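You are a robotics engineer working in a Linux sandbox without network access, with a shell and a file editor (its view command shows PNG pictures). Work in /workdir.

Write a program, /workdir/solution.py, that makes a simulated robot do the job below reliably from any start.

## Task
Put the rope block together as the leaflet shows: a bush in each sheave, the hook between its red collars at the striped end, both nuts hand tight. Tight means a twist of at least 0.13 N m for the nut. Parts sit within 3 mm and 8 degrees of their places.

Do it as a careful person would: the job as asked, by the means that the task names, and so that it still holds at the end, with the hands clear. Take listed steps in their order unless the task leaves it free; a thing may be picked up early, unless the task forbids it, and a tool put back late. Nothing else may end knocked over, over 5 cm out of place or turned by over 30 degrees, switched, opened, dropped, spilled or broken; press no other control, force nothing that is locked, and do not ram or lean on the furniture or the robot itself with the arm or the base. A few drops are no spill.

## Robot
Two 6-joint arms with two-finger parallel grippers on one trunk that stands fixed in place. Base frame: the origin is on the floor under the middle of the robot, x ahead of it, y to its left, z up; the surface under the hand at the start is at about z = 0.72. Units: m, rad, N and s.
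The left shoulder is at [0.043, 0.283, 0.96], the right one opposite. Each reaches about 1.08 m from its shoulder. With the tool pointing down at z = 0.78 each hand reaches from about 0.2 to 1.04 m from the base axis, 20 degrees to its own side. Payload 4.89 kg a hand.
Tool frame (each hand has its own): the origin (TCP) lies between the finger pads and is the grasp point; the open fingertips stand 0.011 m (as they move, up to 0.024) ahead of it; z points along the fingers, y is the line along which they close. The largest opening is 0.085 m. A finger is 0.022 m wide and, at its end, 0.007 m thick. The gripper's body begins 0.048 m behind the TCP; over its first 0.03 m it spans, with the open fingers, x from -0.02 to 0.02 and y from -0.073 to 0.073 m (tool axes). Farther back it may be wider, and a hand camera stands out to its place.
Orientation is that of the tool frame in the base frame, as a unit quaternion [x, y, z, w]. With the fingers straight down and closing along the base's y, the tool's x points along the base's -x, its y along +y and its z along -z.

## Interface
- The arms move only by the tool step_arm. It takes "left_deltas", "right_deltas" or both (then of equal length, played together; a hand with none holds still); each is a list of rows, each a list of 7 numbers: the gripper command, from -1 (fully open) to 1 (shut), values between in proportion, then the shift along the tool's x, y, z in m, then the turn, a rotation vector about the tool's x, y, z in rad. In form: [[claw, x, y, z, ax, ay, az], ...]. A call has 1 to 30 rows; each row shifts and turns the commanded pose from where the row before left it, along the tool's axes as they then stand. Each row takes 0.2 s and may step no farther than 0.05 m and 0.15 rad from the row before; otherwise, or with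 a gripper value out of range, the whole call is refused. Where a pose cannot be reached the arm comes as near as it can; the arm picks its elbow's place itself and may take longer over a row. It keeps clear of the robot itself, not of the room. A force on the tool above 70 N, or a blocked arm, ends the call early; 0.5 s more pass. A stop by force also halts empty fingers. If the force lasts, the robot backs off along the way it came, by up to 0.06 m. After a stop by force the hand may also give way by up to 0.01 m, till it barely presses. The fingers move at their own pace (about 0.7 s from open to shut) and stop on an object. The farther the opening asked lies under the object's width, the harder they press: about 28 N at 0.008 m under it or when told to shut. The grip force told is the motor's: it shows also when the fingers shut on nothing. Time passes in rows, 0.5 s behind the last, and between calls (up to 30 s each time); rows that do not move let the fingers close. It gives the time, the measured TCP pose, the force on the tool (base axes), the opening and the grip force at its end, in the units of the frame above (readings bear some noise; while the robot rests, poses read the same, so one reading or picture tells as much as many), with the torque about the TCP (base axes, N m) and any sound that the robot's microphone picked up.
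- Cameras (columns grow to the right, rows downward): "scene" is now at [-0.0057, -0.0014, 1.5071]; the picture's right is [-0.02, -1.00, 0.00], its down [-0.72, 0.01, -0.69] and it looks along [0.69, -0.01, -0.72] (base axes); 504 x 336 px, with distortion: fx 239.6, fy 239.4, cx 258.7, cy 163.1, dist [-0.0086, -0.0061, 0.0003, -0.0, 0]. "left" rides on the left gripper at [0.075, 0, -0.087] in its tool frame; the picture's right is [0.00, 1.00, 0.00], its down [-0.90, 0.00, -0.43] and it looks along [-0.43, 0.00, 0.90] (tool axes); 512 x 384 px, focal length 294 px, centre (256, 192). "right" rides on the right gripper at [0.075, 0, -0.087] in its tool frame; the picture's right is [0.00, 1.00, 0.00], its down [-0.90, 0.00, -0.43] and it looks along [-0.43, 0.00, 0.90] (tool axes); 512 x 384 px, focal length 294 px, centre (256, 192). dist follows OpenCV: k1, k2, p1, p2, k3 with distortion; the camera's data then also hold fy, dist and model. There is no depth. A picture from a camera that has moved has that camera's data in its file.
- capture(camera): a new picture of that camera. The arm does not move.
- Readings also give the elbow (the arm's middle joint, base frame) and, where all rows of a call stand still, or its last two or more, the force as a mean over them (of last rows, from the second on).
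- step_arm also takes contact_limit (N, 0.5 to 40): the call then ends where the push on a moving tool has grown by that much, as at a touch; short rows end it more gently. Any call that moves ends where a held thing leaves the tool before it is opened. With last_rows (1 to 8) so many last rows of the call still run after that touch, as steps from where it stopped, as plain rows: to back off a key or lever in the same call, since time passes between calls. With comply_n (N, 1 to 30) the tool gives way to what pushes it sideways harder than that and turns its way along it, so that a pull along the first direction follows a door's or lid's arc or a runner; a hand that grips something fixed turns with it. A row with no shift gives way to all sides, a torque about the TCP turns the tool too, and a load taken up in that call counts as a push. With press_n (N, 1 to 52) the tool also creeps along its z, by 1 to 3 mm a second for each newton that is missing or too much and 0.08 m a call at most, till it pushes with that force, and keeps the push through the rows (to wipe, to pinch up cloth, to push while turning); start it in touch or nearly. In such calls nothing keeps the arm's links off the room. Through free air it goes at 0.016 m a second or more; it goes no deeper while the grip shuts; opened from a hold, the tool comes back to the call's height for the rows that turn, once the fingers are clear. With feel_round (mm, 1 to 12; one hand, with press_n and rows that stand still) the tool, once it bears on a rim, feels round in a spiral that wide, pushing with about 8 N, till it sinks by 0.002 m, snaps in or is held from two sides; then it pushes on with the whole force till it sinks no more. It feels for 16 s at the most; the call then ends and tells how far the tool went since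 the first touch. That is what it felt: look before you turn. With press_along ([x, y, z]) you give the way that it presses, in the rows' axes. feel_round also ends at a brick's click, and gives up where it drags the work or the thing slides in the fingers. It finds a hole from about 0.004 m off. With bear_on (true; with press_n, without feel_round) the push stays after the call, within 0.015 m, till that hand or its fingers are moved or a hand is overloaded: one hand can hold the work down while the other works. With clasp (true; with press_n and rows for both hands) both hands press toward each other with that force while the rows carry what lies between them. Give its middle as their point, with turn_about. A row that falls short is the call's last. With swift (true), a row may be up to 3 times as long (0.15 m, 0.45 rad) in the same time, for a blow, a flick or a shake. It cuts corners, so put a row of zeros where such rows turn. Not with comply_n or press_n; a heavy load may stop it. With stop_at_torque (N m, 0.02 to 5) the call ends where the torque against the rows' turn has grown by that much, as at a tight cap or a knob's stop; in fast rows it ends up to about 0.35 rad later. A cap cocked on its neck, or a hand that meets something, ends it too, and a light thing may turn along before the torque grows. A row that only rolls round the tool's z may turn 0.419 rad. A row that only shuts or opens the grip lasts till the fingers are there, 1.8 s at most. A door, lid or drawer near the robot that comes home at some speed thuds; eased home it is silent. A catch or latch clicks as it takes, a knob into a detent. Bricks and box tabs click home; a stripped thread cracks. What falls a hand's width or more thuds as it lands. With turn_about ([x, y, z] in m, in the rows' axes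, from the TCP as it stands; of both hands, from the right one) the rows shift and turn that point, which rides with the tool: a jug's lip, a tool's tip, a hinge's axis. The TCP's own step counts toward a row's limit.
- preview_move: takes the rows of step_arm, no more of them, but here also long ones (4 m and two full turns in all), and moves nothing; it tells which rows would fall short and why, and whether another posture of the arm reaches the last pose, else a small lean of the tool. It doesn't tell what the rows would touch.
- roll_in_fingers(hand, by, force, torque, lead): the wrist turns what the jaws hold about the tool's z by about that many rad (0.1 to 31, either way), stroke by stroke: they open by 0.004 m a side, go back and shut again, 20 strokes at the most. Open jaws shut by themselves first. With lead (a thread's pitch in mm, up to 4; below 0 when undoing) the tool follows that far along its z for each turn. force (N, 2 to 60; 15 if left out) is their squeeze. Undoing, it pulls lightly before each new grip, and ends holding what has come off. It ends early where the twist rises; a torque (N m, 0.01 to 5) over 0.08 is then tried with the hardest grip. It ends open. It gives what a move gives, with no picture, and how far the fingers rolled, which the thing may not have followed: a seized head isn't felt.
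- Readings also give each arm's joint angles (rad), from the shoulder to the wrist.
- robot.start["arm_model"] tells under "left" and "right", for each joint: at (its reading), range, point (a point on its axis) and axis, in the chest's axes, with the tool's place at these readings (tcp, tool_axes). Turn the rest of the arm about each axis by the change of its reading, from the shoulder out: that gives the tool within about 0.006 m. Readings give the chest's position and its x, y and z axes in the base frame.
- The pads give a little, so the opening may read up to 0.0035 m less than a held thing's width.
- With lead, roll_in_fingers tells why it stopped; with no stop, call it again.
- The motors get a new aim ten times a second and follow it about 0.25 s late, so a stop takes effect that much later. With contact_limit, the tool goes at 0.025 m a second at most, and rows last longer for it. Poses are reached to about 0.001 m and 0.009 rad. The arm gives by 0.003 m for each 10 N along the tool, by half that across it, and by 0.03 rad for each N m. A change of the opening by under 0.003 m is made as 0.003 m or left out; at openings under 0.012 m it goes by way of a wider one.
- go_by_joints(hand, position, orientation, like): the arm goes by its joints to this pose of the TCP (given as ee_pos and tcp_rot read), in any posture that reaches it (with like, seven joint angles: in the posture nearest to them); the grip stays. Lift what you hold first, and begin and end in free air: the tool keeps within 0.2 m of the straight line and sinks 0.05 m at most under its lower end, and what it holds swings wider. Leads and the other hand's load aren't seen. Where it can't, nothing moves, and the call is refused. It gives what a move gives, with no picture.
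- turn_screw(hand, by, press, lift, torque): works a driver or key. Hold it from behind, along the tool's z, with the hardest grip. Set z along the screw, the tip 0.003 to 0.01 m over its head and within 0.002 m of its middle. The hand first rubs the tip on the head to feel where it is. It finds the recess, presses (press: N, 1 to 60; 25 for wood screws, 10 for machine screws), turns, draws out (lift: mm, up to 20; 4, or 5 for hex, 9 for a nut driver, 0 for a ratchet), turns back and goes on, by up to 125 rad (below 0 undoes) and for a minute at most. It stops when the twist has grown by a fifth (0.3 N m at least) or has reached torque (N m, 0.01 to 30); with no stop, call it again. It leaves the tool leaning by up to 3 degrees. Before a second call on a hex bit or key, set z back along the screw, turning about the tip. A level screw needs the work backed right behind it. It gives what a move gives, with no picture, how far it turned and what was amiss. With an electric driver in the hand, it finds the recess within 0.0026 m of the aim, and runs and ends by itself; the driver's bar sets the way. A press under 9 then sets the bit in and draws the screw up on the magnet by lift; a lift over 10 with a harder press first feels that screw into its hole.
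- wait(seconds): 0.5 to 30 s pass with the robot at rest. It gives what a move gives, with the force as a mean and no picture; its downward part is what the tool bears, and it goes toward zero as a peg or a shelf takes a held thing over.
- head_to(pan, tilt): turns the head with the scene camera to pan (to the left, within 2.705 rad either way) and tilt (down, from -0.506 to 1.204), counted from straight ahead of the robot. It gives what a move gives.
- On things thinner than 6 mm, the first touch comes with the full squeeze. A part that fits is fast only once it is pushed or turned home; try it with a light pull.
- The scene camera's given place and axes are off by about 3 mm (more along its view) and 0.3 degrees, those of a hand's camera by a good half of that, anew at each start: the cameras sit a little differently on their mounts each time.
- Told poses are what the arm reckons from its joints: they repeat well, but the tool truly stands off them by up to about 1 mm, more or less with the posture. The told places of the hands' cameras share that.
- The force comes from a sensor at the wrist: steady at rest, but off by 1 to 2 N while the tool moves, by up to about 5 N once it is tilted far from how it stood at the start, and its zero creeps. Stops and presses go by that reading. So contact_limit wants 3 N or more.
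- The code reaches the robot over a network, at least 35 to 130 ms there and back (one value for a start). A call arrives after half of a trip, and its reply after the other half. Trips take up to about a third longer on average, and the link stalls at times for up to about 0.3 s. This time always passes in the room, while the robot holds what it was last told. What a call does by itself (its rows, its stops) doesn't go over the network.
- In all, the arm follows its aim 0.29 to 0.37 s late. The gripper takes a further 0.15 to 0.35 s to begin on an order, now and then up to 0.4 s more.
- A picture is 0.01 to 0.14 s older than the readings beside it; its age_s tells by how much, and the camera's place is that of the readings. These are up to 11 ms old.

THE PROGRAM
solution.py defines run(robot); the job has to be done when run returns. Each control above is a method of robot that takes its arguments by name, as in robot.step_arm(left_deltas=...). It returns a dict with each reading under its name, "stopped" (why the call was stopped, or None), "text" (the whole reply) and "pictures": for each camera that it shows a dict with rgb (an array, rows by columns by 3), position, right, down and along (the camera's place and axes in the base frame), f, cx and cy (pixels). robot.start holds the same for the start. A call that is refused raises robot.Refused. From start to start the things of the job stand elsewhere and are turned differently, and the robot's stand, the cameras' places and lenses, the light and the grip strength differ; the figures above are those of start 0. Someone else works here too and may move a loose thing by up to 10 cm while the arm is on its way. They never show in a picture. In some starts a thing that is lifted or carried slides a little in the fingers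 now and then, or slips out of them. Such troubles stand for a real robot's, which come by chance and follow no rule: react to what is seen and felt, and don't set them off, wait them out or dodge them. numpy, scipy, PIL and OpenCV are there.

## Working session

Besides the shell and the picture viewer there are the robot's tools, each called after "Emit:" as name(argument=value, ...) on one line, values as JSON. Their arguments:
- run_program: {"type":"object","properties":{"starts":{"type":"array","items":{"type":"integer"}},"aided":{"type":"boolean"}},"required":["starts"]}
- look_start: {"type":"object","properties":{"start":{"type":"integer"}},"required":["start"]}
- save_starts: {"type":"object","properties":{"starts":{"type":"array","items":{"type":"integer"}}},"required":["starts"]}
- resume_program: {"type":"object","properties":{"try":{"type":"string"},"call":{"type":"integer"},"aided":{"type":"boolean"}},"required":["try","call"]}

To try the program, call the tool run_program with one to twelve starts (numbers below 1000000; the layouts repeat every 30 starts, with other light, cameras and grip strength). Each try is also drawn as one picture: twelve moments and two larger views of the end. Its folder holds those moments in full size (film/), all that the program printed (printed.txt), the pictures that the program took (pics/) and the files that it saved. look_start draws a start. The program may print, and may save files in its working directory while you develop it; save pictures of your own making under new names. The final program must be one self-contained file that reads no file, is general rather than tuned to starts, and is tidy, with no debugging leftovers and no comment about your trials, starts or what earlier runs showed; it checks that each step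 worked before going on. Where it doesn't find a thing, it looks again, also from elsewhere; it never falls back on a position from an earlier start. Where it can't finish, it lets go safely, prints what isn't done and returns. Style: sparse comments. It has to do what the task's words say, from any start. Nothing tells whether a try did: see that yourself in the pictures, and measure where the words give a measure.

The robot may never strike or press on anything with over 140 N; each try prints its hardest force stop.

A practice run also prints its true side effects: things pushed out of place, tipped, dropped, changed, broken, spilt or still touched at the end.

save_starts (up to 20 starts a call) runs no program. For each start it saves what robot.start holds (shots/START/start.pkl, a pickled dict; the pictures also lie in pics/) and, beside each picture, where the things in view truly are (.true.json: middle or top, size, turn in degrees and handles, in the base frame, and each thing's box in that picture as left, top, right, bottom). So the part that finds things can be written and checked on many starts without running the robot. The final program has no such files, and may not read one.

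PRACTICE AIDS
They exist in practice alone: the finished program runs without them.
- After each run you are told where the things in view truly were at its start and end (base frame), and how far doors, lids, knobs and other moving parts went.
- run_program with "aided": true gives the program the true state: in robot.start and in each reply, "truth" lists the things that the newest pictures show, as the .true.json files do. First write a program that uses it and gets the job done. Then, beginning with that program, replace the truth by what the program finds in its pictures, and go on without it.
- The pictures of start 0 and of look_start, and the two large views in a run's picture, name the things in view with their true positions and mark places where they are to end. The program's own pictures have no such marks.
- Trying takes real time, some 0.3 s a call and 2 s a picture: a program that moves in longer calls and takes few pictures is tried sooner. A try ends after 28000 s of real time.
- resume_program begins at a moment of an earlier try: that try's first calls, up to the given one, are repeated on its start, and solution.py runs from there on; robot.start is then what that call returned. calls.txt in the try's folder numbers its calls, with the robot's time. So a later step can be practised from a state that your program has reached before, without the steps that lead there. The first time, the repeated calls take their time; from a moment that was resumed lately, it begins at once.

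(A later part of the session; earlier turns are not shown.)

Emit:
run_program(starts=[1,2,3,4,5,6,7,8,9,10,12,13], aided=true)

```text
start 1: the program ran to its end; ended at 1268 s after 670 calls; force stops 0; side effects: none; picture: runs/017_start1/film.png
truly, at the start (base frame, m): back cheek middle [0.679, 0.037, 0.75], turned 83.0 degrees; middle plate middle [0.711, 0.339, 0.736], turned -98.0 degrees; front cheek middle [0.808, 0.305, 0.736], turned -98.0 degrees; sheave middle [0.679, 0.224, 0.728], turned 3.0 degrees; bronze bush middle [0.632, -0.076, 0.728], turned -70.0 degrees; long spacer middle [0.766, 0.197, 0.728], turned -164.0 degrees; hook collar middle [0.804, -0.134, 0.726], turned -69.0 degrees; sheave middle [0.581, 0.216, 0.728], turned -88.0 degrees; bronze bush middle [0.573, -0.147, 0.728], turned -113.0 degrees; long spacer middle [0.591, 0.081, 0.728], turned -141.0 degrees; hook collar middle [0.825, -0.196, 0.726], turned -63.0 degrees; hook middle [0.811, -0.07, 0.727], turned -179.0 degrees; nut middle [0.66, -0.158, 0.725], turned -135.0 degrees; nut middle [0.806, -0.266, 0.725], turned 2.0 degrees; plate rest middle [0.759, 0.321, 0.727], turned -98.0 degrees
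truly, at the end (base frame, m): back cheek middle [0.676, 0.033, 0.75], turned 54.0 degrees; middle plate middle [0.662, 0.013, 0.743], turned 53.0 degrees; front cheek middle [0.677, 0.033, 0.764], turned 53.0 degrees; hook middle [0.734, 0.116, 0.743], turned 55.0 degrees; nut middle [0.642, -0.013, 0.771], turned -99.0 degrees; plate rest middle [0.76, 0.321, 0.727], turned -98.0 degrees; stove leg middle [0.677, 0.845, 0.808], turned -90.0 degrees
[84]   rub spacer 1.0 [-0.4 -0.4 -1.7] [-0.4, 0.4, -0.1]
[112]   rub bush 1.0 [-0.3 -0.4 -1.2] [0.6, -0.2, 0.6]
[166]   rub middle plate 1.0 [ 0.7  0.1 -0.9] [-1.0, 0.0, -1.0]
[172]   rub middle plate 1.0 [ 0.   0.2 -0.5] [-1.6, -0.1, 1.1]
[181] shift sheave
[268]   rub spacer 1.0 [-0.1 -0.3 -0.8] [0.1, -1.7, 1.4]
[272]   rub spacer 1.0 [0.2 0.5 0. ] [-0.3, 0.0, -1.3]
[296]   rub bush 1.0 [ 0.4 -0.3 -1.8] [-0.5, 0.3, -0.1]
[348]   rub front cheek 1.0 [ 0.4  0.2 -0.1] [0.7, 0.3, 1.6]
[350]   rub front cheek 1.5 [-0.3 -0.4 -2.2] [-0.4, -0.1, -2.8]
[480] take_hold nut
[526] take_hold nut
[576] Looking again: the block is not where it was.
[580] take_hold nut
[602] Looking again: the block is not where it was.
[606] take_hold nut
[628] hook swing 3.0
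[630] take_hold nut
[650] recheck: calls 10 turned -2.1
[652] take_hold nut
[669] recheck: calls 7 turned -0.9
The rope block is put together and both nuts are hand tight.
[670] END done 13

start 2: the program ran to its end; ended at 1241 s after 664 calls; force stops 0; side effects: none; picture: runs/017_start2/film.png
truly, at the start (base frame, m): back cheek middle [0.661, -0.145, 0.75], turned -5.0 degrees; middle plate middle [0.727, 0.198, 0.736], turned -120.0 degrees; front cheek middle [0.803, 0.131, 0.736], turned -120.0 degrees; sheave middle [0.596, 0.097, 0.728], turned -90.0 degrees; bronze bush middle [0.603, -0.218, 0.728], turned -118.0 degrees; long spacer middle [0.711, -0.032, 0.728], turned 75.0 degrees; hook collar middle [0.721, -0.213, 0.726], turned -89.0 degrees; sheave middle [0.629, 0.283, 0.728], turned -89.0 degrees; bronze bush middle [0.663, -0.257, 0.728], turned -144.0 degrees; long spacer middle [0.631, 0.033, 0.728], turned -18.0 degrees; hook collar middle [0.738, -0.289, 0.726], turned -90.0 degrees; hook middle [0.809, -0.237, 0.727], turned -86.0 degrees; nut middle [0.622, -0.408, 0.725], turned 90.0 degrees; nut middle [0.615, -0.305, 0.725], turned -136.0 degrees; plate rest middle [0.765, 0.164, 0.727], turned -120.0 degrees
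truly, at the end (base frame, m): back cheek middle [0.663, -0.14, 0.75], turned -15.0 degrees; middle plate middle [0.638, -0.134, 0.743], turned -15.0 degrees; front cheek middle [0.663, -0.141, 0.764], turned -15.0 degrees; sheave middle [0.655, -0.139, 0.732], turned -134.0 degrees; hook collar middle [0.718, -0.156, 0.756], turned -146.0 degrees; sheave middle [0.654, -0.139, 0.753], turned -104.0 degrees; long spacer middle [0.607, -0.126, 0.732], turned -64.0 degrees; hook collar middle [0.718, -0.155, 0.73], turned -105.0 degrees; hook middle [0.76, -0.164, 0.743], turned -13.0 degrees; nut middle [0.719, -0.155, 0.771], turned -83.0 degrees; pan ring middle [0.785, 0.595, 0.724], turned -90.0 degrees; leg holder middle [0.735, 0.73, 0.738], turned -90.0 degrees
[81]   rub spacer 1.0 [-0.1  0.4 -0.6] [0.5, 0.9, -0.9]
[160]   rub middle plate 1.0 [ 0.9  1.  -1. ] [0.1, 0.4, -1.3]
[229] Looking again: the spacer slipped out of the fingers.
[294] Looking again: the sheave has slid in the fingers.
[337] Looking again: the front cheek is not well between the fingers.
[351] Looking again: the front cheek has slid in the fingers.
[378]   rub front cheek 1.0 [-0.2  0.1 -1.1] [0.0, 0.0, -0.4]
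[381]   rub front cheek 1.5 [ 0.3 -0.5 -0.4] [0.3, -0.2, -0.8]
[387]   rub front cheek 1.0 [ 0.3  0.3 -0.8] [0.0, 0.3, 0.1]
[390]   rub front cheek 1.5 [0.2 0.1 0. ] [0.1, 0.8, -0.2]
[520] take_hold hook
[532] take_hold nut
[577] take_hold nut
[620] hook swing 1.8
[622] take_hold nut
[641] recheck: calls 9 turned -3.1
[643] take_hold nut
[663] recheck: calls 10 turned -1.3
The rope block is put together and both nuts are hand tight.
[664] END done 13

start 3: the program ran to its end; ended at 1098 s after 553 calls; force stops 0; side effects: none; picture: runs/017_start3/film.png
truly, at the start (base frame, m): back cheek middle [0.691, -0.163, 0.75], turned 178.0 degrees; middle plate middle [0.721, 0.194, 0.736], turned -100.0 degrees; front cheek middle [0.816, 0.157, 0.736], turned -100.0 degrees; sheave middle [0.633, -0.028, 0.728], turned -62.0 degrees; bronze bush middle [0.573, -0.166, 0.728], turned -81.0 degrees; long spacer middle [0.818, -0.051, 0.728], turned 1.0 degrees; hook collar middle [0.809, -0.169, 0.726], turned -88.0 degrees; sheave middle [0.613, 0.248, 0.728], turned -94.0 degrees; bronze bush middle [0.736, -0.335, 0.728], turned -117.0 degrees; long spacer middle [0.842, -0.099, 0.728], turned 128.0 degrees; hook collar middle [0.858, -0.186, 0.726], turned -78.0 degrees; hook middle [0.82, -0.291, 0.727], turned -88.0 degrees; nut middle [0.584, -0.246, 0.725], turned 10.0 degrees; nut middle [0.713, -0.236, 0.725], turned -66.0 degrees; plate rest middle [0.768, 0.175, 0.727], turned -100.0 degrees
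truly, at the end (base frame, m): back cheek middle [0.691, -0.168, 0.75], turned 171.0 degrees; middle plate middle [0.715, -0.172, 0.743], turned 170.0 degrees; front cheek middle [0.691, -0.167, 0.764], turned 171.0 degrees; sheave middle [0.698, -0.169, 0.732], turned -100.0 degrees; long spacer middle [0.748, -0.177, 0.753], turned -24.0 degrees; hook collar middle [0.634, -0.158, 0.73], turned -92.0 degrees; sheave middle [0.699, -0.169, 0.753], turned -148.0 degrees; hook collar middle [0.634, -0.158, 0.756], turned -89.0 degrees; hook middle [0.592, -0.151, 0.743], turned 169.0 degrees; nut middle [0.748, -0.177, 0.771], turned 98.0 degrees; nut middle [0.634, -0.158, 0.771], turned -81.0 degrees; stove leg middle [0.732, 0.745, 0.808], turned -90.0 degrees; pan ring middle [0.785, 0.595, 0.724], turned -90.0 degrees; leg holder middle [0.735, 0.73, 0.738], turned -90.0 degrees
[49] Looking again: the collar slipped out of the fingers.
[191] Looking again: the hook is not where it was.
[464] take_hold nut
[504] take_hold nut
[552] Stopped: the block is not where it was. Not done: .
[553] END done 13

start 4: the program ran to its end; ended at 861 s after 534 calls; force stops 0; side effects: none; picture: runs/017_start4/film.png
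truly, at the start (base frame, m): back cheek middle [0.683, -0.061, 0.75], turned -59.0 degrees; middle plate middle [0.762, 0.302, 0.736], turned -101.0 degrees; front cheek middle [0.857, 0.264, 0.736], turned -101.0 degrees; sheave middle [0.7, 0.169, 0.728], turned 17.0 degrees; bronze bush middle [0.637, -0.193, 0.728], turned -71.0 degrees; long spacer middle [0.555, -0.191, 0.728], turned -54.0 degrees; hook collar middle [0.786, -0.157, 0.726], turned -108.0 degrees; sheave middle [0.605, 0.185, 0.728], turned -103.0 degrees; bronze bush middle [0.587, -0.146, 0.728], turned -121.0 degrees; long spacer middle [0.796, 0.082, 0.728], turned -78.0 degrees; hook collar middle [0.683, -0.172, 0.726], turned -82.0 degrees; hook middle [0.814, -0.272, 0.727], turned 90.0 degrees; nut middle [0.643, -0.341, 0.725], turned -62.0 degrees; nut middle [0.61, -0.289, 0.725], turned -57.0 degrees; plate rest middle [0.809, 0.282, 0.727], turned -101.0 degrees; leaflet middle [1.031, -0.066, 0.853], turned -70.0 degrees
truly, at the end (base frame, m): back cheek middle [0.678, -0.063, 0.75], turned -58.0 degrees; middle plate middle [0.664, -0.042, 0.743], turned -59.0 degrees; front cheek middle [0.677, -0.063, 0.765], turned -58.0 degrees; hook collar middle [0.708, -0.113, 0.757], turned -119.0 degrees; sheave middle [0.673, -0.057, 0.753], turned -147.0 degrees; hook collar middle [0.709, -0.113, 0.73], turned -155.0 degrees; hook middle [0.733, -0.147, 0.74], turned -56.0 degrees; nut middle [0.643, -0.341, 0.725], turned -62.0 degrees; nut middle [0.61, -0.29, 0.725], turned -58.0 degrees; stove leg middle [0.677, 0.795, 0.808], turned -90.0 degrees; pan ring middle [0.785, 0.645, 0.724], turned -90.0 degrees
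[84]   rub spacer 1.0 [-0.6  0.6 -1.2] [0.0, 0.4, -0.2]
[99] Looking again: the bush is not where it was.
[120]   rub bush 1.0 [-0.2  0.  -1.8] [-0.2, 0.7, -0.1]
[180] shift collar
[289]   rub bush 1.0 [-0.6 -0.1 -1.5] [1.5, 0.5, -0.4]
[340]   rub front cheek 1.0 [ 0.2  0.7 -1.3] [2.9, 1.6, -1.9]
[346] Looking again: the front cheek has slid in the fingers.
[372]   rub front cheek 1.0 [ 0.6  0.  -1.7] [0.0, 0.8, -0.3]
[380] Looking again: the front cheek has slid in the fingers.
[405]   rub front cheek 1.0 [ 0.6  1.2 -1.9] [4.1, 1.5, -0.1]
[408]   rub front cheek 1.5 [-0.9 -0.2 -0.2] [0.0, 1.1, -1.1]
[414] Looking again: the front cheek has slid in the fingers.
[456]   rub front cheek 1.0 [ 0.3  0.4 -1.6] [2.1, 2.5, -0.5]
[462]   rub front cheek 1.0 [-0.2  0.3 -2. ] [1.5, 0.8, -1.7]
[485] Looking again: the block is not where it was.
[495] Looking again: the block is not where it was.
[499] Looking again: the block is not where it was.
[503] Looking again: the block is not where it was.
[509] Looking again: the block is not where it was.
[515] Looking again: the block is not where it was.
[521] Looking again: the block is not where it was.
[527] Looking again: the block is not where it was.
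[533] [533] Traceback (most recent call last):
  File "solution.py", line 1659, in _traced
    try: _work(self)
         ~~~~~^^^^^^
  File "solution.py", line 1530, in work
    self.persist(self.do, step)
    ~~~~~~~~~~~~^^^^^^^^^^^^^^^
  File "solution.py", line 1519, in persist
    raise trouble
  File "solution.py", line 1516, in persist
    return action(*arguments)
  File "solution.py", line 1604, in new
    try: out = old(self, *a, **k)
               ~~~^^^^^^^^^^^^^^^
  File "solution.py", line 1462, in do
    T = self.on_pin(step) if self.begun else None
        ~~~~~~~~~~~^^^^^^
  File "solution.py", line 1604, in new
    try: out = old(self, *a, **k)
               ~~~^^^^^^^^^^^^^^^
  File "solution.py", line 1353, in on_pin
    raise BlockMoved('the block is not where it was')
<run_path>.BlockMoved: the block is not where it was

Stopped: the block is not where it was. Not done: putting on the nut, putting on the nut, tightening a nut, tightening a nut.
[534] END done 11

start 5: the program ran to its end; ended at 1200 s after 638 calls; force stops 0; side effects: none; picture: runs/017_start5/film.png
truly, at the start (base frame, m): back cheek middle [0.669, 0.004, 0.75], turned 117.0 degrees; middle plate middle [0.726, 0.173, 0.736], turned -88.0 degrees; front cheek middle [0.826, 0.157, 0.736], turned -88.0 degrees; sheave middle [0.75, 0.304, 0.728], turned -107.0 degrees; bronze bush middle [0.713, -0.175, 0.728], turned -105.0 degrees; long spacer middle [0.858, 0.042, 0.728], turned 164.0 degrees; hook collar middle [0.843, -0.011, 0.726], turned -78.0 degrees; sheave middle [0.666, 0.321, 0.728], turned -82.0 degrees; bronze bush middle [0.569, -0.205, 0.728], turned -118.0 degrees; long spacer middle [0.884, -0.169, 0.728], turned 80.0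 degrees; hook collar middle [0.65, -0.151, 0.726], turned -116.0 degrees; hook middle [0.8, -0.155, 0.727], turned -110.0 degrees; nut middle [0.682, -0.296, 0.725], turned -118.0 degrees; nut middle [0.751, -0.251, 0.725], turned -128.0 degrees; plate rest middle [0.776, 0.164, 0.727], turned -88.0 degrees
truly, at the end (base frame, m): back cheek middle [0.667, -0.004, 0.75], turned 116.0 degrees; middle plate middle [0.678, -0.027, 0.743], turned 116.0 degrees; front cheek middle [0.667, -0.005, 0.765], turned 116.0 degrees; sheave middle [0.67, -0.012, 0.732], turned -171.0 degrees; sheave middle [0.671, -0.012, 0.753], turned -146.0 degrees; hook middle [0.622, 0.086, 0.74], turned 116.0 degrees; nut middle [0.681, -0.298, 0.725], turned -114.0 degrees; nut middle [0.692, -0.056, 0.774], turned 138.0 degrees; stove leg middle [0.677, 0.845, 0.808], turned -90.0 degrees
[110]   rub bush 1.0 [ 0.2 -0.7 -1.5] [0.4, 0.0, 0.0]
[162]   rub middle plate 1.0 [ 0.4  0.4 -0.7] [-0.1, -0.7, -0.5]
[220]   rub collar 1.0 [ 0.2  0.3 -0.8] [0.6, 0.4, 0.6]
[224]   rub collar 1.0 [0.3 0.  0.8] [-0.5, 0.3, -0.5]
[226]   rub collar 1.0 [ 0.2 -0.3  0.9] [0.6, 1.2, 0.5]
[228]   rub collar 1.0 [ 0.3  0.  -0.3] [-0.6, 0.7, 0.2]
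[251]   rub spacer 1.0 [ 0.  -0.7 -1.9] [0.0, -0.1, 0.3]
[255]   rub spacer 1.0 [-0.7 -0.1 -0.6] [0.5, 0.5, 1.1]
[279]   rub bush 1.0 [ 0.2 -0.1 -1. ] [-0.6, -0.4, 0.1]
[305]   rub sheave 1.0 [ 0.2  0.2 -0.9] [2.4, 1.0, 1.1]
[307]   rub sheave 1.5 [-0.6 -0.5 -1.6] [0.3, 0.2, -1.8]
[333]   rub front cheek 1.0 [ 0.5  0.5 -1.9] [-0.2, 3.6, -1.1]
[339]   rub front cheek 1.0 [-0.1  0.  -2.1] [-1.6, 3.1, -1.9]
[367]   rub nut 1.0 [ 0.2 -0.3 -0.8] [-0.5, 1.0, -0.1]
[421] Looking again: the block is not where it was.
[442] Looking again: the block is not where it was.
[464] Looking again: the block is not where it was.
[504] Looking again: the block is not where it was.
[527] Looking again: the block is not where it was.
[548] Looking again: the block is not where it was.
[589] Looking again: the block is not where it was.
[611] Looking again: the block is not where it was.
[632] [632] Traceback (most recent call last):
  File "solution.py", line 1659, in _traced
    try: _work(self)
         ~~~~~^^^^^^
  File "solution.py", line 1530, in work
    self.persist(self.do, step)
    ~~~~~~~~~~~~^^^^^^^^^^^^^^^
  File "solution.py", line 1519, in persist
    raise trouble
  File "solution.py", line 1516, in persist
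    return action(*arguments)
  File "solution.py", line 1604, in new
    try: out = old(self, *a, **k)
               ~~~^^^^^^^^^^^^^^^
  File "solution.py", line 1466, in do
    self.put_on(hand, step)
    ~~~~~~~~~~~^^^^^^^^^^^^
  File "solution.py", line 1311, in put_on
    goal = self.line_up(hand, step)
  File "solution.py", line 1294, in line_up
    raise BlockMoved('the block is not where it was')
<run_path>.BlockMoved: the block is not where it was

Stopped: the block is not where it was. Not done: putting on the nut, tightening a nut, tightening a nut.
[638] END done 12

start 6: the program ran to its end; ended at 1243 s after 675 calls; force stops 0; side effects: none; picture: runs/017_start6/film.png
truly, at the start (base frame, m): back cheek middle [0.647, -0.047, 0.75], turned 12.0 degrees; middle plate middle [0.724, 0.211, 0.736], turned -110.0 degrees; front cheek middle [0.811, 0.159, 0.736], turned -110.0 degrees; sheave middle [0.627, 0.067, 0.728], turned 73.0 degrees; bronze bush middle [0.57, -0.195, 0.728], turned -82.0 degrees; long spacer middle [0.64, -0.396, 0.728], turned 19.0 degrees; hook collar middle [0.636, -0.169, 0.726], turned -67.0 degrees; sheave middle [0.607, 0.186, 0.728], turned -158.0 degrees; bronze bush middle [0.736, -0.303, 0.728], turned -89.0 degrees; long spacer middle [0.803, -0.143, 0.728], turned -126.0 degrees; hook collar middle [0.696, -0.273, 0.726], turned -80.0 degrees; hook middle [0.822, -0.258, 0.727], turned -87.0 degrees; nut middle [0.667, -0.233, 0.725], turned -91.0 degrees; nut middle [0.714, -0.386, 0.725], turned 129.0 degrees; plate rest middle [0.767, 0.184, 0.727], turned -110.0 degrees
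truly, at the end (base frame, m): back cheek middle [0.649, -0.05, 0.75], turned 2.0 degrees; middle plate middle [0.625, -0.052, 0.743], turned 2.0 degrees; front cheek middle [0.649, -0.051, 0.764], turned 2.0 degrees; hook middle [0.75, -0.048, 0.743], turned 0.0 degrees; nut middle [0.591, -0.052, 0.771], turned -73.0 degrees; pan ring middle [0.785, 0.595, 0.724], turned -90.0 degrees; leg holder middle [0.735, 0.73, 0.738], turned -90.0 degrees
[94] Looking again: the bush is not where it was.
[159] Looking again: the middle plate has slid in the fingers.
[230] Looking again: the collar slipped out of the fingers.
[299]   rub bush 1.0 [ 0.1  0.1 -1.1] [2.0, -0.5, 0.2]
[326]   rub sheave 1.0 [ 0.2  0.6 -1.9] [0.7, -0.3, -1.3]
[382]   rub nut 1.0 [ 0.3  0.4 -1.7] [-0.8, -0.1, 0.5]
[441]   rub nut 1.0 [ 0.5  0.5 -0.1] [0.9, 0.3, 3.2]
[443]   rub nut 1.5 [ 0.1 -0.1 -1.8] [-0.5, 1.2, 0.2]
[488] take_hold nut
[538] take_hold nut
[594] Looking again: the nut is not between the fingers.
[599] take_hold nut
[621] hook swing -1.4
[623] take_hold nut
[651] recheck: calls 18 turned -4.3
[653] take_hold nut
[674] recheck: calls 11 turned -1.5
The rope block is put together and both nuts are hand tight.
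[675] END done 13

start 7: the program ran to its end; ended at 1390 s after 726 calls; force stops 0; side effects: none; picture: runs/017_start7/film.png
truly, at the start (base frame, m): back cheek middle [0.732, -0.003, 0.75], turned -92.0 degrees; middle plate middle [0.712, 0.274, 0.736], turned -82.0 degrees; front cheek middle [0.814, 0.268, 0.736], turned -82.0 degrees; sheave middle [0.67, 0.144, 0.728], turned 19.0 degrees; bronze bush middle [0.712, -0.183, 0.728], turned -76.0 degrees; long spacer middle [0.669, -0.107, 0.728], turned -50.0 degrees; hook collar middle [0.838, -0.079, 0.726], turned -116.0 degrees; sheave middle [0.608, 0.309, 0.728], turned -80.0 degrees; bronze bush middle [0.583, -0.27, 0.728], turned -67.0 degrees; long spacer middle [0.613, -0.007, 0.728], turned -102.0 degrees; hook collar middle [0.694, -0.27, 0.726], turned -76.0 degrees; hook middle [0.811, -0.194, 0.727], turned -100.0 degrees; nut middle [0.628, -0.242, 0.725], turned -94.0 degrees; nut middle [0.698, -0.35, 0.725], turned -123.0 degrees; plate rest middle [0.763, 0.27, 0.727], turned -82.0 degrees; leaflet middle [1.026, -0.076, 0.853], turned -103.0 degrees
truly, at the end (base frame, m): back cheek middle [0.731, -0.012, 0.75], turned -110.0 degrees; middle plate middle [0.74, 0.012, 0.743], turned -111.0 degrees; front cheek middle [0.731, -0.012, 0.764], turned -111.0 degrees; sheave middle [0.734, -0.004, 0.732], turned 59.0 degrees; sheave middle [0.734, -0.004, 0.753], turned 169.0 degrees; hook middle [0.699, -0.107, 0.743], turned -108.0 degrees; nut middle [0.752, 0.043, 0.771], turned -22.0 degrees; stove leg middle [0.677, 0.795, 0.808], turned -90.0 degrees; pan ring middle [0.785, 0.645, 0.724], turned -90.0 degrees; plate rest middle [0.761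, 0.27, 0.727], turned -82.0 degrees
[160]   rub middle plate 1.0 [-0.4  0.  -0.3] [2.7, -0.4, 1.0]
[162]   rub middle plate 1.5 [-0.2  0.  -0.5] [-0.5, -0.2, 0.4]
[166]   rub middle plate 1.0 [ 0.4 -0.3  0.5] [-0.1, -1.5, -0.3]
[168]   rub middle plate 1.0 [-0.2  0.1  0.2] [-0.2, 0.0, 0.4]
[170]   rub middle plate 1.0 [ 0.  -0.1  0.2] [-0.1, -0.1, 0.0]
[172]   rub middle plate 1.0 [0.1 0.  0.2] [-0.2, 0.0, -0.3]
[176] Looking again: the middle plate has slid in the fingers.
[205]   rub middle plate 1.0 [-0.7  0.7 -0.6] [2.4, 0.5, 0.8]
[207]   rub middle plate 1.5 [-0.3  0.  -2.1] [0.3, 0.2, -1.5]
[211]   rub middle plate 1.0 [ 0.3 -0.7  0.6] [-0.7, -0.6, 0.1]
[213]   rub middle plate 1.0 [-0.3  0.2  0.1] [-0.6, 0.0, 0.4]
[215]   rub middle plate 1.0 [ 0.1 -0.3  0.3] [-1.0, -0.5, 0.6]
[217]   rub middle plate 1.0 [-0.2  0.1  0.2] [-0.8, 0.7, 0.1]
[221] Looking again: the middle plate has slid in the fingers.
[247]   rub middle plate 1.0 [ 0.1  0.4 -0.6] [1.9, 0.8, -0.3]
[253]   rub middle plate 1.0 [-0.5 -0.3 -0.6] [0.9, 0.1, -1.4]
[284]   rub hook 1.0 [ 0.3 -0.5  0.3] [0.2, -0.8, -2.1]
[286]   rub hook 1.0 [0.  0.  0.2] [0.9, 0.1, -1.9]
[288]   rub hook 1.0 [-0.2 -0.3  0.2] [1.1, -0.1, -1.1]
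[290]   rub hook 1.0 [ 0.1 -0.2  0.4] [1.7, -0.2, -0.8]
[294] Looking again: the hook has slid in the fingers.
[391]   rub bush 1.0 [-0.5  0.6 -1.3] [2.4, 1.2, -0.9]
[419]   rub sheave 1.0 [ 0.3  0.3 -0.7] [2.3, -0.4, -0.5]
[421]   rub sheave 1.5 [-0.6  0.  -1.4] [-1.0, -0.1, -1.7]
[446]   rub front cheek 1.0 [ 0.6  0.5 -1.6] [2.1, 0.3, -2.1]
[578] take_hold nut
[625] take_hold nut
[674] hook swing 2.7
[676] take_hold nut
[696] recheck: calls 10 turned -2.1
[698] take_hold nut
[725] recheck: calls 17 turned -3.6
The rope block is put together and both nuts are hand tight.
[726] END done 13

start 8: the program ran to its end; ended at 1344 s after 695 calls; force stops 0; side effects: none; picture: runs/017_start8/film.png
truly, at the start (base frame, m): back cheek middle [0.631, -0.02, 0.75], turned -115.0 degrees; middle plate middle [0.755, 0.18, 0.736], turned -89.0 degrees; front cheek middle [0.856, 0.162, 0.736], turned -89.0 degrees; sheave middle [0.594, 0.169, 0.728], turned -70.0 degrees; bronze bush middle [0.667, -0.193, 0.728], turned -61.0 degrees; long spacer middle [0.745, -0.389, 0.728], turned -140.0 degrees; hook collar middle [0.745, -0.1, 0.726], turned -63.0 degrees; sheave middle [0.672, 0.296, 0.728], turned -90.0 degrees; bronze bush middle [0.738, -0.287, 0.728], turned -57.0 degrees; long spacer middle [0.788, -0.012, 0.728], turned -65.0 degrees; hook collar middle [0.698, -0.145, 0.726], turned 156.0 degrees; hook middle [0.831, -0.255, 0.727], turned -102.0 degrees; nut middle [0.621, -0.347, 0.725], turned -29.0 degrees; nut middle [0.742, -0.225, 0.725], turned -54.0 degrees; plate rest middle [0.806, 0.17, 0.727], turned -89.0 degrees
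truly, at the end (base frame, m): back cheek middle [0.64, -0.012, 0.75], turned -121.0 degrees; middle plate middle [0.653, 0.009, 0.743], turned -121.0 degrees; front cheek middle [0.639, -0.012, 0.764], turned -121.0 degrees; sheave middle [0.643, -0.005, 0.732], turned -56.0 degrees; hook middle [0.587, -0.097, 0.743], turned -124.0 degrees; stove leg middle [0.677, 0.795, 0.808], turned -90.0 degrees; pan ring middle [0.785, 0.645, 0.724], turned -90.0 degrees
[98] Looking again: the bush has slid in the fingers.
[123]   rub bush 1.0 [ 0.3  0.7 -1.4] [0.8, -0.9, -0.1]
[179]   rub middle plate 1.0 [ 0.  -0.4 -0.6] [-0.5, -2.4, 2.4]
[181]   rub middle plate 1.5 [ 1.2  1.  -1.1] [0.2, -0.4, -1.7]
[185]   rub middle plate 1.0 [-0.2 -0.7 -0.1] [-0.4, 0.2, -0.3]
[187]   rub middle plate 1.0 [-0.5 -0.1  0.2] [-0.3, -0.3, -0.4]
[189]   rub middle plate 1.0 [ 0.1 -0.1  0.4] [-0.1, -0.3, -0.4]
[191]   rub middle plate 1.0 [-0.2  0.1  0.2] [0.2, -0.2, -0.6]
[195] Looking again: the middle plate has slid in the fingers.
[223]   rub middle plate 1.0 [ 0.   0.1 -0.1] [0.2, 0.4, -0.1]
[229]   rub middle plate 1.0 [ 0.1 -0.1 -0.2] [-0.1, -0.3, 2.6]
[231]   rub middle plate 1.5 [ 0.4  0.2 -1. ] [-0.9, -1.3, 1.5]
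[235]   rub middle plate 1.0 [0.6 0.7 0.8] [-0.1, -0.7, -1.8]
[237]   rub middle plate 1.0 [0.3 0.2 0.2] [-0.4, -0.8, -0.1]
[262]   rub hook 1.0 [ 0.   0.8 -0.4] [0.0, -1.2, -0.6]
[364]   rub sheave 1.0 [ 0.1 -0.1 -1.6] [0.3, 1.0, -2.0]
[392]   rub front cheek 1.0 [ 0.5  0.6 -0.1] [-0.1, -1.1, 2.3]
[394]   rub front cheek 1.5 [ 0.1  0.  -1.8] [-0.5, 0.1, -2.1]
[523] take_hold nut
[572] take_hold nut
[626] hook swing -2.3
[628] take_hold nut
[648] recheck: calls 10 turned -1.5
[650] take_hold nut
[694] recheck: calls 34 turned -4.9
The rope block is put together and both nuts are hand tight.
[695] END done 13

start 9: the program ran to its end; ended at 1134 s after 590 calls; force stops 0; side effects: none; picture: runs/017_start9/film.png
truly, at the start (base frame, m): back cheek middle [0.678, 0.053, 0.75], turned -167.0 degrees; middle plate middle [0.743, 0.195, 0.736], turned -62.0 degrees; front cheek middle [0.841, 0.225, 0.736], turned -62.0 degrees; sheave middle [0.632, 0.194, 0.728], turned 43.0 degrees; bronze bush middle [0.61, -0.097, 0.728], turned -97.0 degrees; long spacer middle [0.856, -0.042, 0.728], turned -117.0 degrees; hook collar middle [0.632, -0.043, 0.726], turned -78.0 degrees; sheave middle [0.756, 0.391, 0.728], turned -177.0 degrees; bronze bush middle [0.674, -0.133, 0.728], turned -121.0 degrees; long spacer middle [0.738, -0.079, 0.728], turned -47.0 degrees; hook collar middle [0.701, -0.198, 0.726], turned -60.0 degrees; hook middle [0.813, -0.202, 0.727], turned -117.0 degrees; nut middle [0.622, -0.268, 0.725], turned 13.0 degrees; nut middle [0.568, -0.294, 0.725], turned 41.0 degrees; plate rest middle [0.793, 0.209, 0.727], turned -62.0 degrees
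truly, at the end (base frame, m): back cheek middle [0.679, 0.048, 0.75], turned -176.0 degrees; middle plate middle [0.704, 0.05, 0.743], turned -176.0 degrees; front cheek middle [0.679, 0.049, 0.764], turned -176.0 degrees; hook middle [0.579, 0.039, 0.743], turned -174.0 degrees; stove leg middle [0.677, 0.845, 0.808], turned -90.0 degrees
[50] Looking again: the collar slipped out of the fingers.
[329]   rub front cheek 1.0 [-0.4  0.2 -1.8] [-0.5, 0.3, -1.5]
[358]   rub nut 1.0 [0. 0. 0.] [0.3, -0.6, 2.8]
[460] take_hold nut
[502] take_hold nut
[546] hook swing 1.6
[548] take_hold nut
[567] recheck: calls 9 turned -4.6
[569] take_hold nut
[589] recheck: calls 10 turned -4.3
The rope block is put together and both nuts are hand tight.
[590] END done 13

start 10: the program ran to its end; ended at 1169 s after 599 calls; force stops 0; side effects: none; picture: runs/017_start10/film.png
truly, at the start (base frame, m): back cheek middle [0.768, -0.063, 0.75], turned 46.0 degrees; middle plate middle [0.736, 0.219, 0.736], turned -93.0 degrees; front cheek middle [0.834, 0.193, 0.736], turned -93.0 degrees; sheave middle [0.609, 0.16, 0.728], turned -167.0 degrees; bronze bush middle [0.692, -0.268, 0.728], turned -73.0 degrees; long spacer middle [0.742, -0.363, 0.728], turned -170.0 degrees; hook collar middle [0.693, -0.207, 0.726], turned -114.0 degrees; sheave middle [0.726, 0.329, 0.728], turned -65.0 degrees; bronze bush middle [0.623, -0.249, 0.728], turned -116.0 degrees; long spacer middle [0.641, 0.038, 0.728], turned 129.0 degrees; hook collar middle [0.752, -0.266, 0.726], turned -61.0 degrees; hook middle [0.859, -0.247, 0.727], turned -94.0 degrees; nut middle [0.766, -0.193, 0.725], turned -51.0 degrees; nut middle [0.675, -0.354, 0.725], turned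 -122.0 degrees; plate rest middle [0.785, 0.205, 0.727], turned -93.0 degrees
truly, at the end (base frame, m): back cheek middle [0.765, -0.062, 0.75], turned 26.0 degrees; middle plate middle [0.743, -0.073, 0.743], turned 26.0 degrees; front cheek middle [0.765, -0.062, 0.764], turned 26.0 degrees; sheave middle [0.758, -0.065, 0.732], turned -172.0 degrees; sheave middle [0.758, -0.065, 0.753], turned -40.0 degrees; long spacer middle [0.713, -0.088, 0.732], turned 125.0 degrees; hook middle [0.854, -0.016, 0.743], turned 28.0 degrees; nut middle [0.817, -0.037, 0.771], turned 34.0 degrees; stove leg middle [0.677, 0.795, 0.808], turned -90.0 degrees; pan ring middle [0.785, 0.645, 0.724], turned -90.0 degrees
[199] Looking again: the collar is not where it was.
[441] take_hold hook
[453] take_hold nut
[502] take_hold nut
[555] hook swing 3.2
[557] take_hold nut
[577] recheck: calls 10 turned -1.6
[579] take_hold nut
[598] recheck: calls 9 turned 0.2
The rope block is put together and both nuts are hand tight.
[599] END done 13

start 12: the program ran to its end; ended at 2207 s after 1319 calls; force stops 0; side effects: none; picture: runs/017_start12/film.png
truly, at the start (base frame, m): back cheek middle [0.716, 0.325, 0.75], turned -43.0 degrees; middle plate middle [0.505, 0.539, 0.736], turned -81.0 degrees; front cheek middle [0.607, 0.536, 0.736], turned -81.0 degrees; sheave middle [0.6, 0.261, 0.728], turned 145.0 degrees; bronze bush middle [0.728, 0.081, 0.728], turned -75.0 degrees; long spacer middle [0.941, 0.336, 0.728], turned 104.0 degrees; hook collar middle [0.709, 0.157, 0.726], turned -36.0 degrees; sheave middle [0.466, 0.416, 0.728], turned -55.0 degrees; bronze bush middle [0.831, 0.13, 0.728], turned -62.0 degrees; hook collar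 middle [0.86, 0.158, 0.726], turned -48.0 degrees; hook middle [0.886, 0.246, 0.727], turned -24.0 degrees; nut middle [0.804, 0.088, 0.725], turned -79.0 degrees; nut middle [0.822, 0.018, 0.725], turned -22.0 degrees; plate rest middle [0.556, 0.537, 0.727], turned -81.0 degrees
truly, at the end (base frame, m): back cheek middle [0.717, 0.318, 0.75], turned -44.0 degrees; middle plate middle [0.699, 0.335, 0.743], turned -44.0 degrees; front cheek middle [0.602, 0.535, 0.736], turned -81.0 degrees; sheave middle [0.6, 0.261, 0.728], turned 145.0 degrees; long spacer middle [0.674, 0.358, 0.732], turned 29.0 degrees; hook collar middle [0.759, 0.278, 0.73], turned -61.0 degrees; sheave middle [0.711, 0.323, 0.732], turned -113.0 degrees; bronze bush middle [0.831, 0.13, 0.728], turned -62.0 degrees; hook collar middle [0.759, 0.278, 0.757], turned -99.0 degrees; hook middle [0.79, 0.25, 0.74], turned -44.0 degrees; nut middle [0.804, 0.088, 0.725], turned -79.0 degrees; nut middle [0.822, 0.018, 0.725], turned -22.0 degrees; plate rest middle [0.553, 0.537, 0.727], turned -81.0 degrees
  0.1 -0.5] [-0.7, -1.1, 0.0]
[472]   rub middle plate 1.0 [0.2 0.  0.1] [-0.1, -0.1, -0.3]
[474]   rub middle plate 1.0 [0.2 0.1 0.4] [-0.1, 0.4, 0.3]
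[476]   rub middle plate 1.0 [ 0.  -0.1  0.5] [-0.3, -0.9, -0.1]
[478]   rub middle plate 1.0 [-0.1  0.1  0.4] [-0.4, -0.5, 0.7]
[482] Looking again: the middle plate has slid in the fingers.
[571]   rub middle plate 1.0 [ 0.3 -0.3  0.3] [0.1, -0.1, 0.4]
[573]   rub middle plate 1.0 [-0.5 -0.3  0.4] [-0.2, 0.5, 0.8]
[575]   rub middle plate 1.0 [0.5 0.  0.4] [0.1, 0.1, 0.2]
[577]   rub middle plate 1.0 [0.1 0.3 1.3] [-0.5, -0.7, -1.7]
[581] Looking again: the middle plate has slid in the fingers.
[824]   rub collar 1.0 [ 0.7 -0.1 -1.5] [0.0, -0.4, 0.0]
[886] shift spacer
[886] Looking again: the spacer is out of reach.
[940] shift spacer
[940] Looking again: the spacer is out of reach.
[994] shift spacer
[994] Looking again: the spacer is out of reach.
[1048] shift spacer
[1048] Looking again: the spacer is out of reach.
[1102] shift spacer
[1102] Looking again: the spacer is out of reach.
[1156] shift spacer
[1156] Looking again: the spacer is out of reach.
[1210] shift spacer
[1210] Looking again: the spacer is out of reach.
[1264] shift spacer
[1264] Looking again: the spacer is out of reach.
[1318] shift spacer
[1318] [1318] Traceback (most recent call last):
  File "solution.py", line 1659, in _traced
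    try: _work(self)
         ~~~~~^^^^^^
  File "solution.py", line 1530, in work
    self.persist(self.do, step)
    ~~~~~~~~~~~~^^^^^^^^^^^^^^^
  File "solution.py", line 1519, in persist
    raise trouble
  File "solution.py", line 1516, in persist
    return action(*arguments)
  File "solution.py", line 1604, in new
    try: out = old(self, *a, **k)
               ~~~^^^^^^^^^^^^^^^
  File "solution.py", line 1464, in do
    hand = self.fetch(step)
  File "solution.py", line 1445, in fetch
    self.shift(parts, lambda place: self.plan(step, [place]))
    ~~~~~~~~~~^^^^^^^^^^^^^^^^^^^^^^^^^^^^^^^^^^^^^^^^^^^^^^^
  File "solution.py", line 1604, in new
    try: out = old(self, *a, **k)
               ~~~^^^^^^^^^^^^^^^
  File "solution.py", line 1250, in shift
    raise Trouble(f'the {parts[0].shape.name} is out of reach')
<run_path>.Trouble: the spacer is out of reach

Stopped: the spacer is out of reach. Not done: putting on the spacer, putting on the bush, putting on the sheave, putting on the front cheek, putting on the nut, putting on the nut, tightening a nut, tightening a nut.
[1319] END done 7

start 13: the program ran to its end; ended at 1236 s after 660 calls; force stops 0; side effects: none; picture: runs/017_start13/film.png
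truly, at the start (base frame, m): back cheek middle [0.806, 0.092, 0.75], turned 84.0 degrees; middle plate middle [0.702, 0.321, 0.736], turned -85.0 degrees; front cheek middle [0.803, 0.31, 0.736], turned -85.0 degrees; sheave middle [0.633, 0.099, 0.728], turned -157.0 degrees; bronze bush middle [0.624, -0.16, 0.728], turned -61.0 degrees; long spacer middle [0.715, 0.064, 0.728], turned 84.0 degrees; hook collar middle [0.633, -0.091, 0.726], turned -82.0 degrees; sheave middle [0.594, 0.276, 0.728], turned -111.0 degrees; bronze bush middle [0.729, -0.216, 0.728], turned -67.0 degrees; long spacer middle [0.664, -0.002, 0.728], turned 180.0 degrees; hook collar middle [0.663, -0.209, 0.726], turned -94.0 degrees; hook middle [0.823, -0.149, 0.727], turned 0.0 degrees; nut middle [0.569, -0.182, 0.725], turned -84.0 degrees; nut middle [0.706, -0.167, 0.725], turned -82.0 degrees; plate rest middle [0.753, 0.315, 0.727], turned -85.0 degrees
truly, at the end (base frame, m): back cheek middle [0.83, 0.096, 0.75], turned 90.0 degrees; middle plate middle [0.83, 0.072, 0.743], turned 89.0 degrees; front cheek middle [0.83, 0.097, 0.765], turned 90.0 degrees; sheave middle [0.831, 0.089, 0.753], turned 127.0 degrees; hook middle [0.824, 0.196, 0.74], turned 97.0 degrees; nut middle [0.707, -0.166, 0.725], turned -82.0 degrees; plate rest middle [0.757, 0.315, 0.727], turned -85.0 degrees; stove leg middle [0.677, 0.845, 0.808], turned -90.0 degrees
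[-0.5, 0.4, -0.5]
[279] shift hook
[295] shift front cheek
[328]   rub hook 1.0 [ 0.5  0.5 -1.5] [-0.4, -0.5, -0.2]
[354]   rub collar 1.0 [-0.8 -0.2 -1. ] [-1.7, 0.0, 3.2]
[356]   rub collar 1.5 [ 0.5  0.9 -1.6] [-0.2, -0.2, 0.9]
[381]   rub spacer 1.0 [ 0.9 -0.1 -0.1] [0.4, -0.8, 4.7]
[383]   rub spacer 1.5 [0.3 0.3 0. ] [0.7, 0.2, 5.4]
[385]   rub spacer 2.0 [-0.5  0.1 -1. ] [-0.7, -1.3, 3.8]
[389]   rub spacer 1.0 [ 0.6  0.3 -0.2] [0.7, -0.6, -0.2]
[396] shift bush
[433]   rub bush 1.0 [0.3 0.  0. ] [0.4, -1.0, 4.6]
[435]   rub bush 1.5 [-0.7 -0.8 -1. ] [-3.6, 0.8, 4.1]
[437]   rub bush 2.0 [ 1.3  0.2 -1.5] [1.9, -1.5, 1.2]
[462]   rub sheave 1.0 [ 0.3 -1.  -2.7] [-1.8, -1.4, -0.1]
[488]   rub front cheek 1.0 [-0.1 -0.3 -1.6] [-0.2, 0.8, 0.1]
[494] Looking again: the front cheek has slid in the fingers.
[520]   rub front cheek 1.0 [-0.1 -0.1 -1.2] [-0.8, -0.2, -0.8]
[526]   rub front cheek 1.0 [ 0.   0.1 -1.9] [-0.8, 0.3, -0.2]
[554]   rub nut 1.0 [ 0.1  0.2 -0.1] [0.6, -0.4, 5.3]
[556]   rub nut 1.5 [0.2 0.3 0. ] [0.1, 1.1, 4.5]
[558]   rub nut 2.0 [-0.3  0.6 -1.9] [-0.2, 0.7, 1.3]
[611] Looking again: the block is not where it was.
[621] Looking again: the block is not where it was.
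[625] Looking again: the block is not where it was.
[629] Looking again: the block is not where it was.
[635] Looking again: the block is not where it was.
[641] Looking again: the block is not where it was.
[647] Looking again: the block is not where it was.
[653] Looking again: the block is not where it was.
[659] [659] Traceback (most recent call last):
  File "solution.py", line 1659, in _traced
    try: _work(self)
         ~~~~~^^^^^^
  File "solution.py", line 1530, in work
    self.persist(self.do, step)
    ~~~~~~~~~~~~^^^^^^^^^^^^^^^
  File "solution.py", line 1519, in persist
    raise trouble
  File "solution.py", line 1516, in persist
    return action(*arguments)
  File "solution.py", line 1604, in new
    try: out = old(self, *a, **k)
               ~~~^^^^^^^^^^^^^^^
  File "solution.py", line 1462, in do
    T = self.on_pin(step) if self.begun else None
        ~~~~~~~~~~~^^^^^^
  File "solution.py", line 1604, in new
    try: out = old(self, *a, **k)
               ~~~^^^^^^^^^^^^^^^
  File "solution.py", line 1353, in on_pin
    raise BlockMoved('the block is not where it was')
<run_path>.BlockMoved: the block is not where it was

Stopped: the block is not where it was. Not done: putting on the nut, tightening a nut, tightening a nut.
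[660] END done 12
```

```bash
cd /workdir; grep -h "block FAILED" runs/017_*/log.txt | cut -c1-150 | awk 'NR%3==1' | head -30; echo; for s in 4 5 13; do grep -E "block (OK|FAILED)" runs/017_start$s/log.txt | tail -22 | head -8| cut -c1-150; echo; done
```

```text
[576 1130s]   block FAILED back cheek m0.57 s0.28 c0.00 at [677.8  26.5 720.7] 72.1 err [0.3 1.2 0.7] tilt 0 dyaw 0.1
[621 1167s]   block FAILED back cheek m0.88 s0.12 c0.00 at [832.9  87.8 720.2] 91.1 err [ 2.7 -0.2  0.2] tilt 0 dyaw 1.1
[635 1192s]   block FAILED back cheek m0.88 s0.12 c0.00 at [830.6  87.6 720.1] 89.1 err [ 0.7 -0.4  0.1] tilt 0 dyaw -0.9
[653 1222s]   block FAILED back cheek m0.90 s0.12 c0.00 at [830.6  87.6 720.2] 89.0 err [ 0.7 -0.4  0.2] tilt 0 dyaw -1.0
[485 771s]   block FAILED back cheek m0.71 s0.12 c0.00 at [673.1 -57.4 720.4] -57.8 err [-0.7 -1.2  0.4] tilt 0 dyaw 0.2
[503 807s]   block FAILED back cheek m0.81 s0.12 c0.00 at [672.8 -57.2 720.2] -59.0 err [-1.1 -1.   0.2] tilt 0 dyaw -1.0
[521 837s]   block FAILED back cheek m0.73 s0.12 c0.00 at [673.  -57.6 720.1] -59.0 err [-0.8 -1.4  0.1] tilt 0 dyaw -1.0
[421 779s]   block FAILED back cheek m0.84 s0.09 c0.00 at [669.9 -12.  720. ] 117.0 err [-0.7 -0.9 -0. ] tilt 0 dyaw 1.0
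[504 938s]   block FAILED back cheek m0.67 s0.09 c0.00 at [670.  -10.7 719.7] 116.2 err [-0.6  0.4 -0.3] tilt 0 dyaw 0.2
[589 1098s]   block FAILED back cheek m0.89 s0.09 c0.00 at [669.9 -12.1 720. ] 117.0 err [-0.7 -1.  -0. ] tilt 0 dyaw 1.0

[388 610s]   block OK back cheek m0.75 s0.23 c0.00 at [673.2 -56.1 719.6] -57.5 err [-1.5  0.1 -0.4] tilt 0 dyaw -0.5
[400 628s]   block OK back cheek m0.69 s0.49 c0.00 at [672.9 -56.5 720.3] -57.5 err [-1.8 -0.3  0.3] tilt 0 dyaw -0.5
[422 667s]   block OK back cheek m0.77 s0.23 c0.00 at [672.7 -56.2 719.8] -58.4 err [-2.1  0.  -0.2] tilt 0 dyaw -0.4
[451 717s]   block OK back cheek m0.70 s0.48 c0.00 at [672.4 -56.2 720.4] -58.3 err [-2.4  0.   0.4] tilt 0 dyaw -0.3
[471 748s]   block OK back cheek m0.80 s0.23 c0.00 at [671.6 -56.4 719.7] -58.4 err [-2.2 -0.2 -0.3] tilt 0 dyaw -0.4
[485 771s]   block FAILED back cheek m0.71 s0.12 c0.00 at [673.1 -57.4 720.4] -57.8 err [-0.7 -1.2  0.4] tilt 0 dyaw 0.2
[493 789s]   block OK back cheek m0.92 s0.39 c0.00 at [673.3 -57.6 720.4] -58.1 err [-0.5 -1.4  0.4] tilt 0 dyaw -0.1
[495 793s]   block FAILED back cheek m0.73 s0.12 c0.00 at [674.4 -56.7 720.2] -57.1 err [ 0.7 -0.5  0.2] tilt 0 dyaw 0.9

[442 821s]   block FAILED back cheek m0.83 s0.09 c0.00 at [670.3 -12.  719.9] 117.1 err [-0.3 -0.9 -0.1] tilt 0 dyaw 1.1
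[450 840s]   block OK back cheek m0.99 s0.40 c0.00 at [670.2 -11.5 720. ] 115.6 err [-0.3 -0.3 -0. ] tilt 0 dyaw -0.4
[452 844s]   block OK back cheek m0.81 s0.13 c0.00 at [669.8 -11.8 719.9] 114.8 err [-0.5 -0.5 -0.1] tilt 0 dyaw -1.2
[464 864s]   block FAILED back cheek m0.70 s0.10 c0.00 at [669.9 -10.8 719.7] 116.4 err [-0.7  0.4 -0.3] tilt 0 dyaw 0.4
[472 883s]   block OK back cheek m0.98 s0.40 c0.00 at [670.1 -11.4 720. ] 115.6 err [-0.3 -0.2  0. ] tilt 0 dyaw -0.4
[474 887s]   block OK back cheek m0.81 s0.13 c0.00 at [669.9 -11.7 720. ] 114.8 err [-0.5 -0.4  0. ] tilt 0 dyaw -1.2
[504 938s]   block FAILED back cheek m0.67 s0.09 c0.00 at [670.  -10.7 719.7] 116.2 err [-0.6  0.4 -0.3] tilt 0 dyaw 0.2
[512 957s]   block OK back cheek m0.93 s0.40 c0.00 at [670.5 -11.9 720. ] 115.6 err [ 0.  -0.7  0. ] tilt 0 dyaw -0.4

[502 901s]   block OK back cheek m0.68 s0.23 c0.00 at [830.2  88.5 720.1] 90.0 err [ 1.3 -0.5  0.1] tilt 0 dyaw -0.0
[514 917s]   block OK back cheek m0.78 s0.48 c0.00 at [830.   88.9 720. ] 89.7 err [ 1.1 -0.1 -0. ] tilt 0 dyaw -0.3
[535 950s]   block OK back cheek m0.74 s0.23 c0.00 at [831.4  88.8 720. ] 89.6 err [ 1.5 -0.2 -0. ] tilt 0 dyaw -0.4
[547 968s]   block OK back cheek m0.88 s0.12 c0.00 at [830.4  89.  720.2] 91.0 err [ 0.3 -0.   0.2] tilt 0 dyaw 1.0
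[599 1125s]   block OK back cheek m0.92 s0.33 c0.00 at [831.4  87.1 720.6] 89.8 err [ 1.5 -0.9  0.6] tilt 0 dyaw -0.2
[611 1145s]   block FAILED back cheek m0.92 s0.12 c0.00 at [830.7  87.9 720.3] 91.0 err [ 0.6 -0.1  0.3] tilt 0 dyaw 1.0
[619 1164s]   block OK back cheek m0.98 s0.43 c0.00 at [831.2  88.  720.1] 89.9 err [1.2 0.  0.1] tilt 0 dyaw -0.1
[621 1167s]   block FAILED back cheek m0.88 s0.12 c0.00 at [832.9  87.8 720.2] 91.1 err [ 2.7 -0.2  0.2] tilt 0 dyaw 1.1
```

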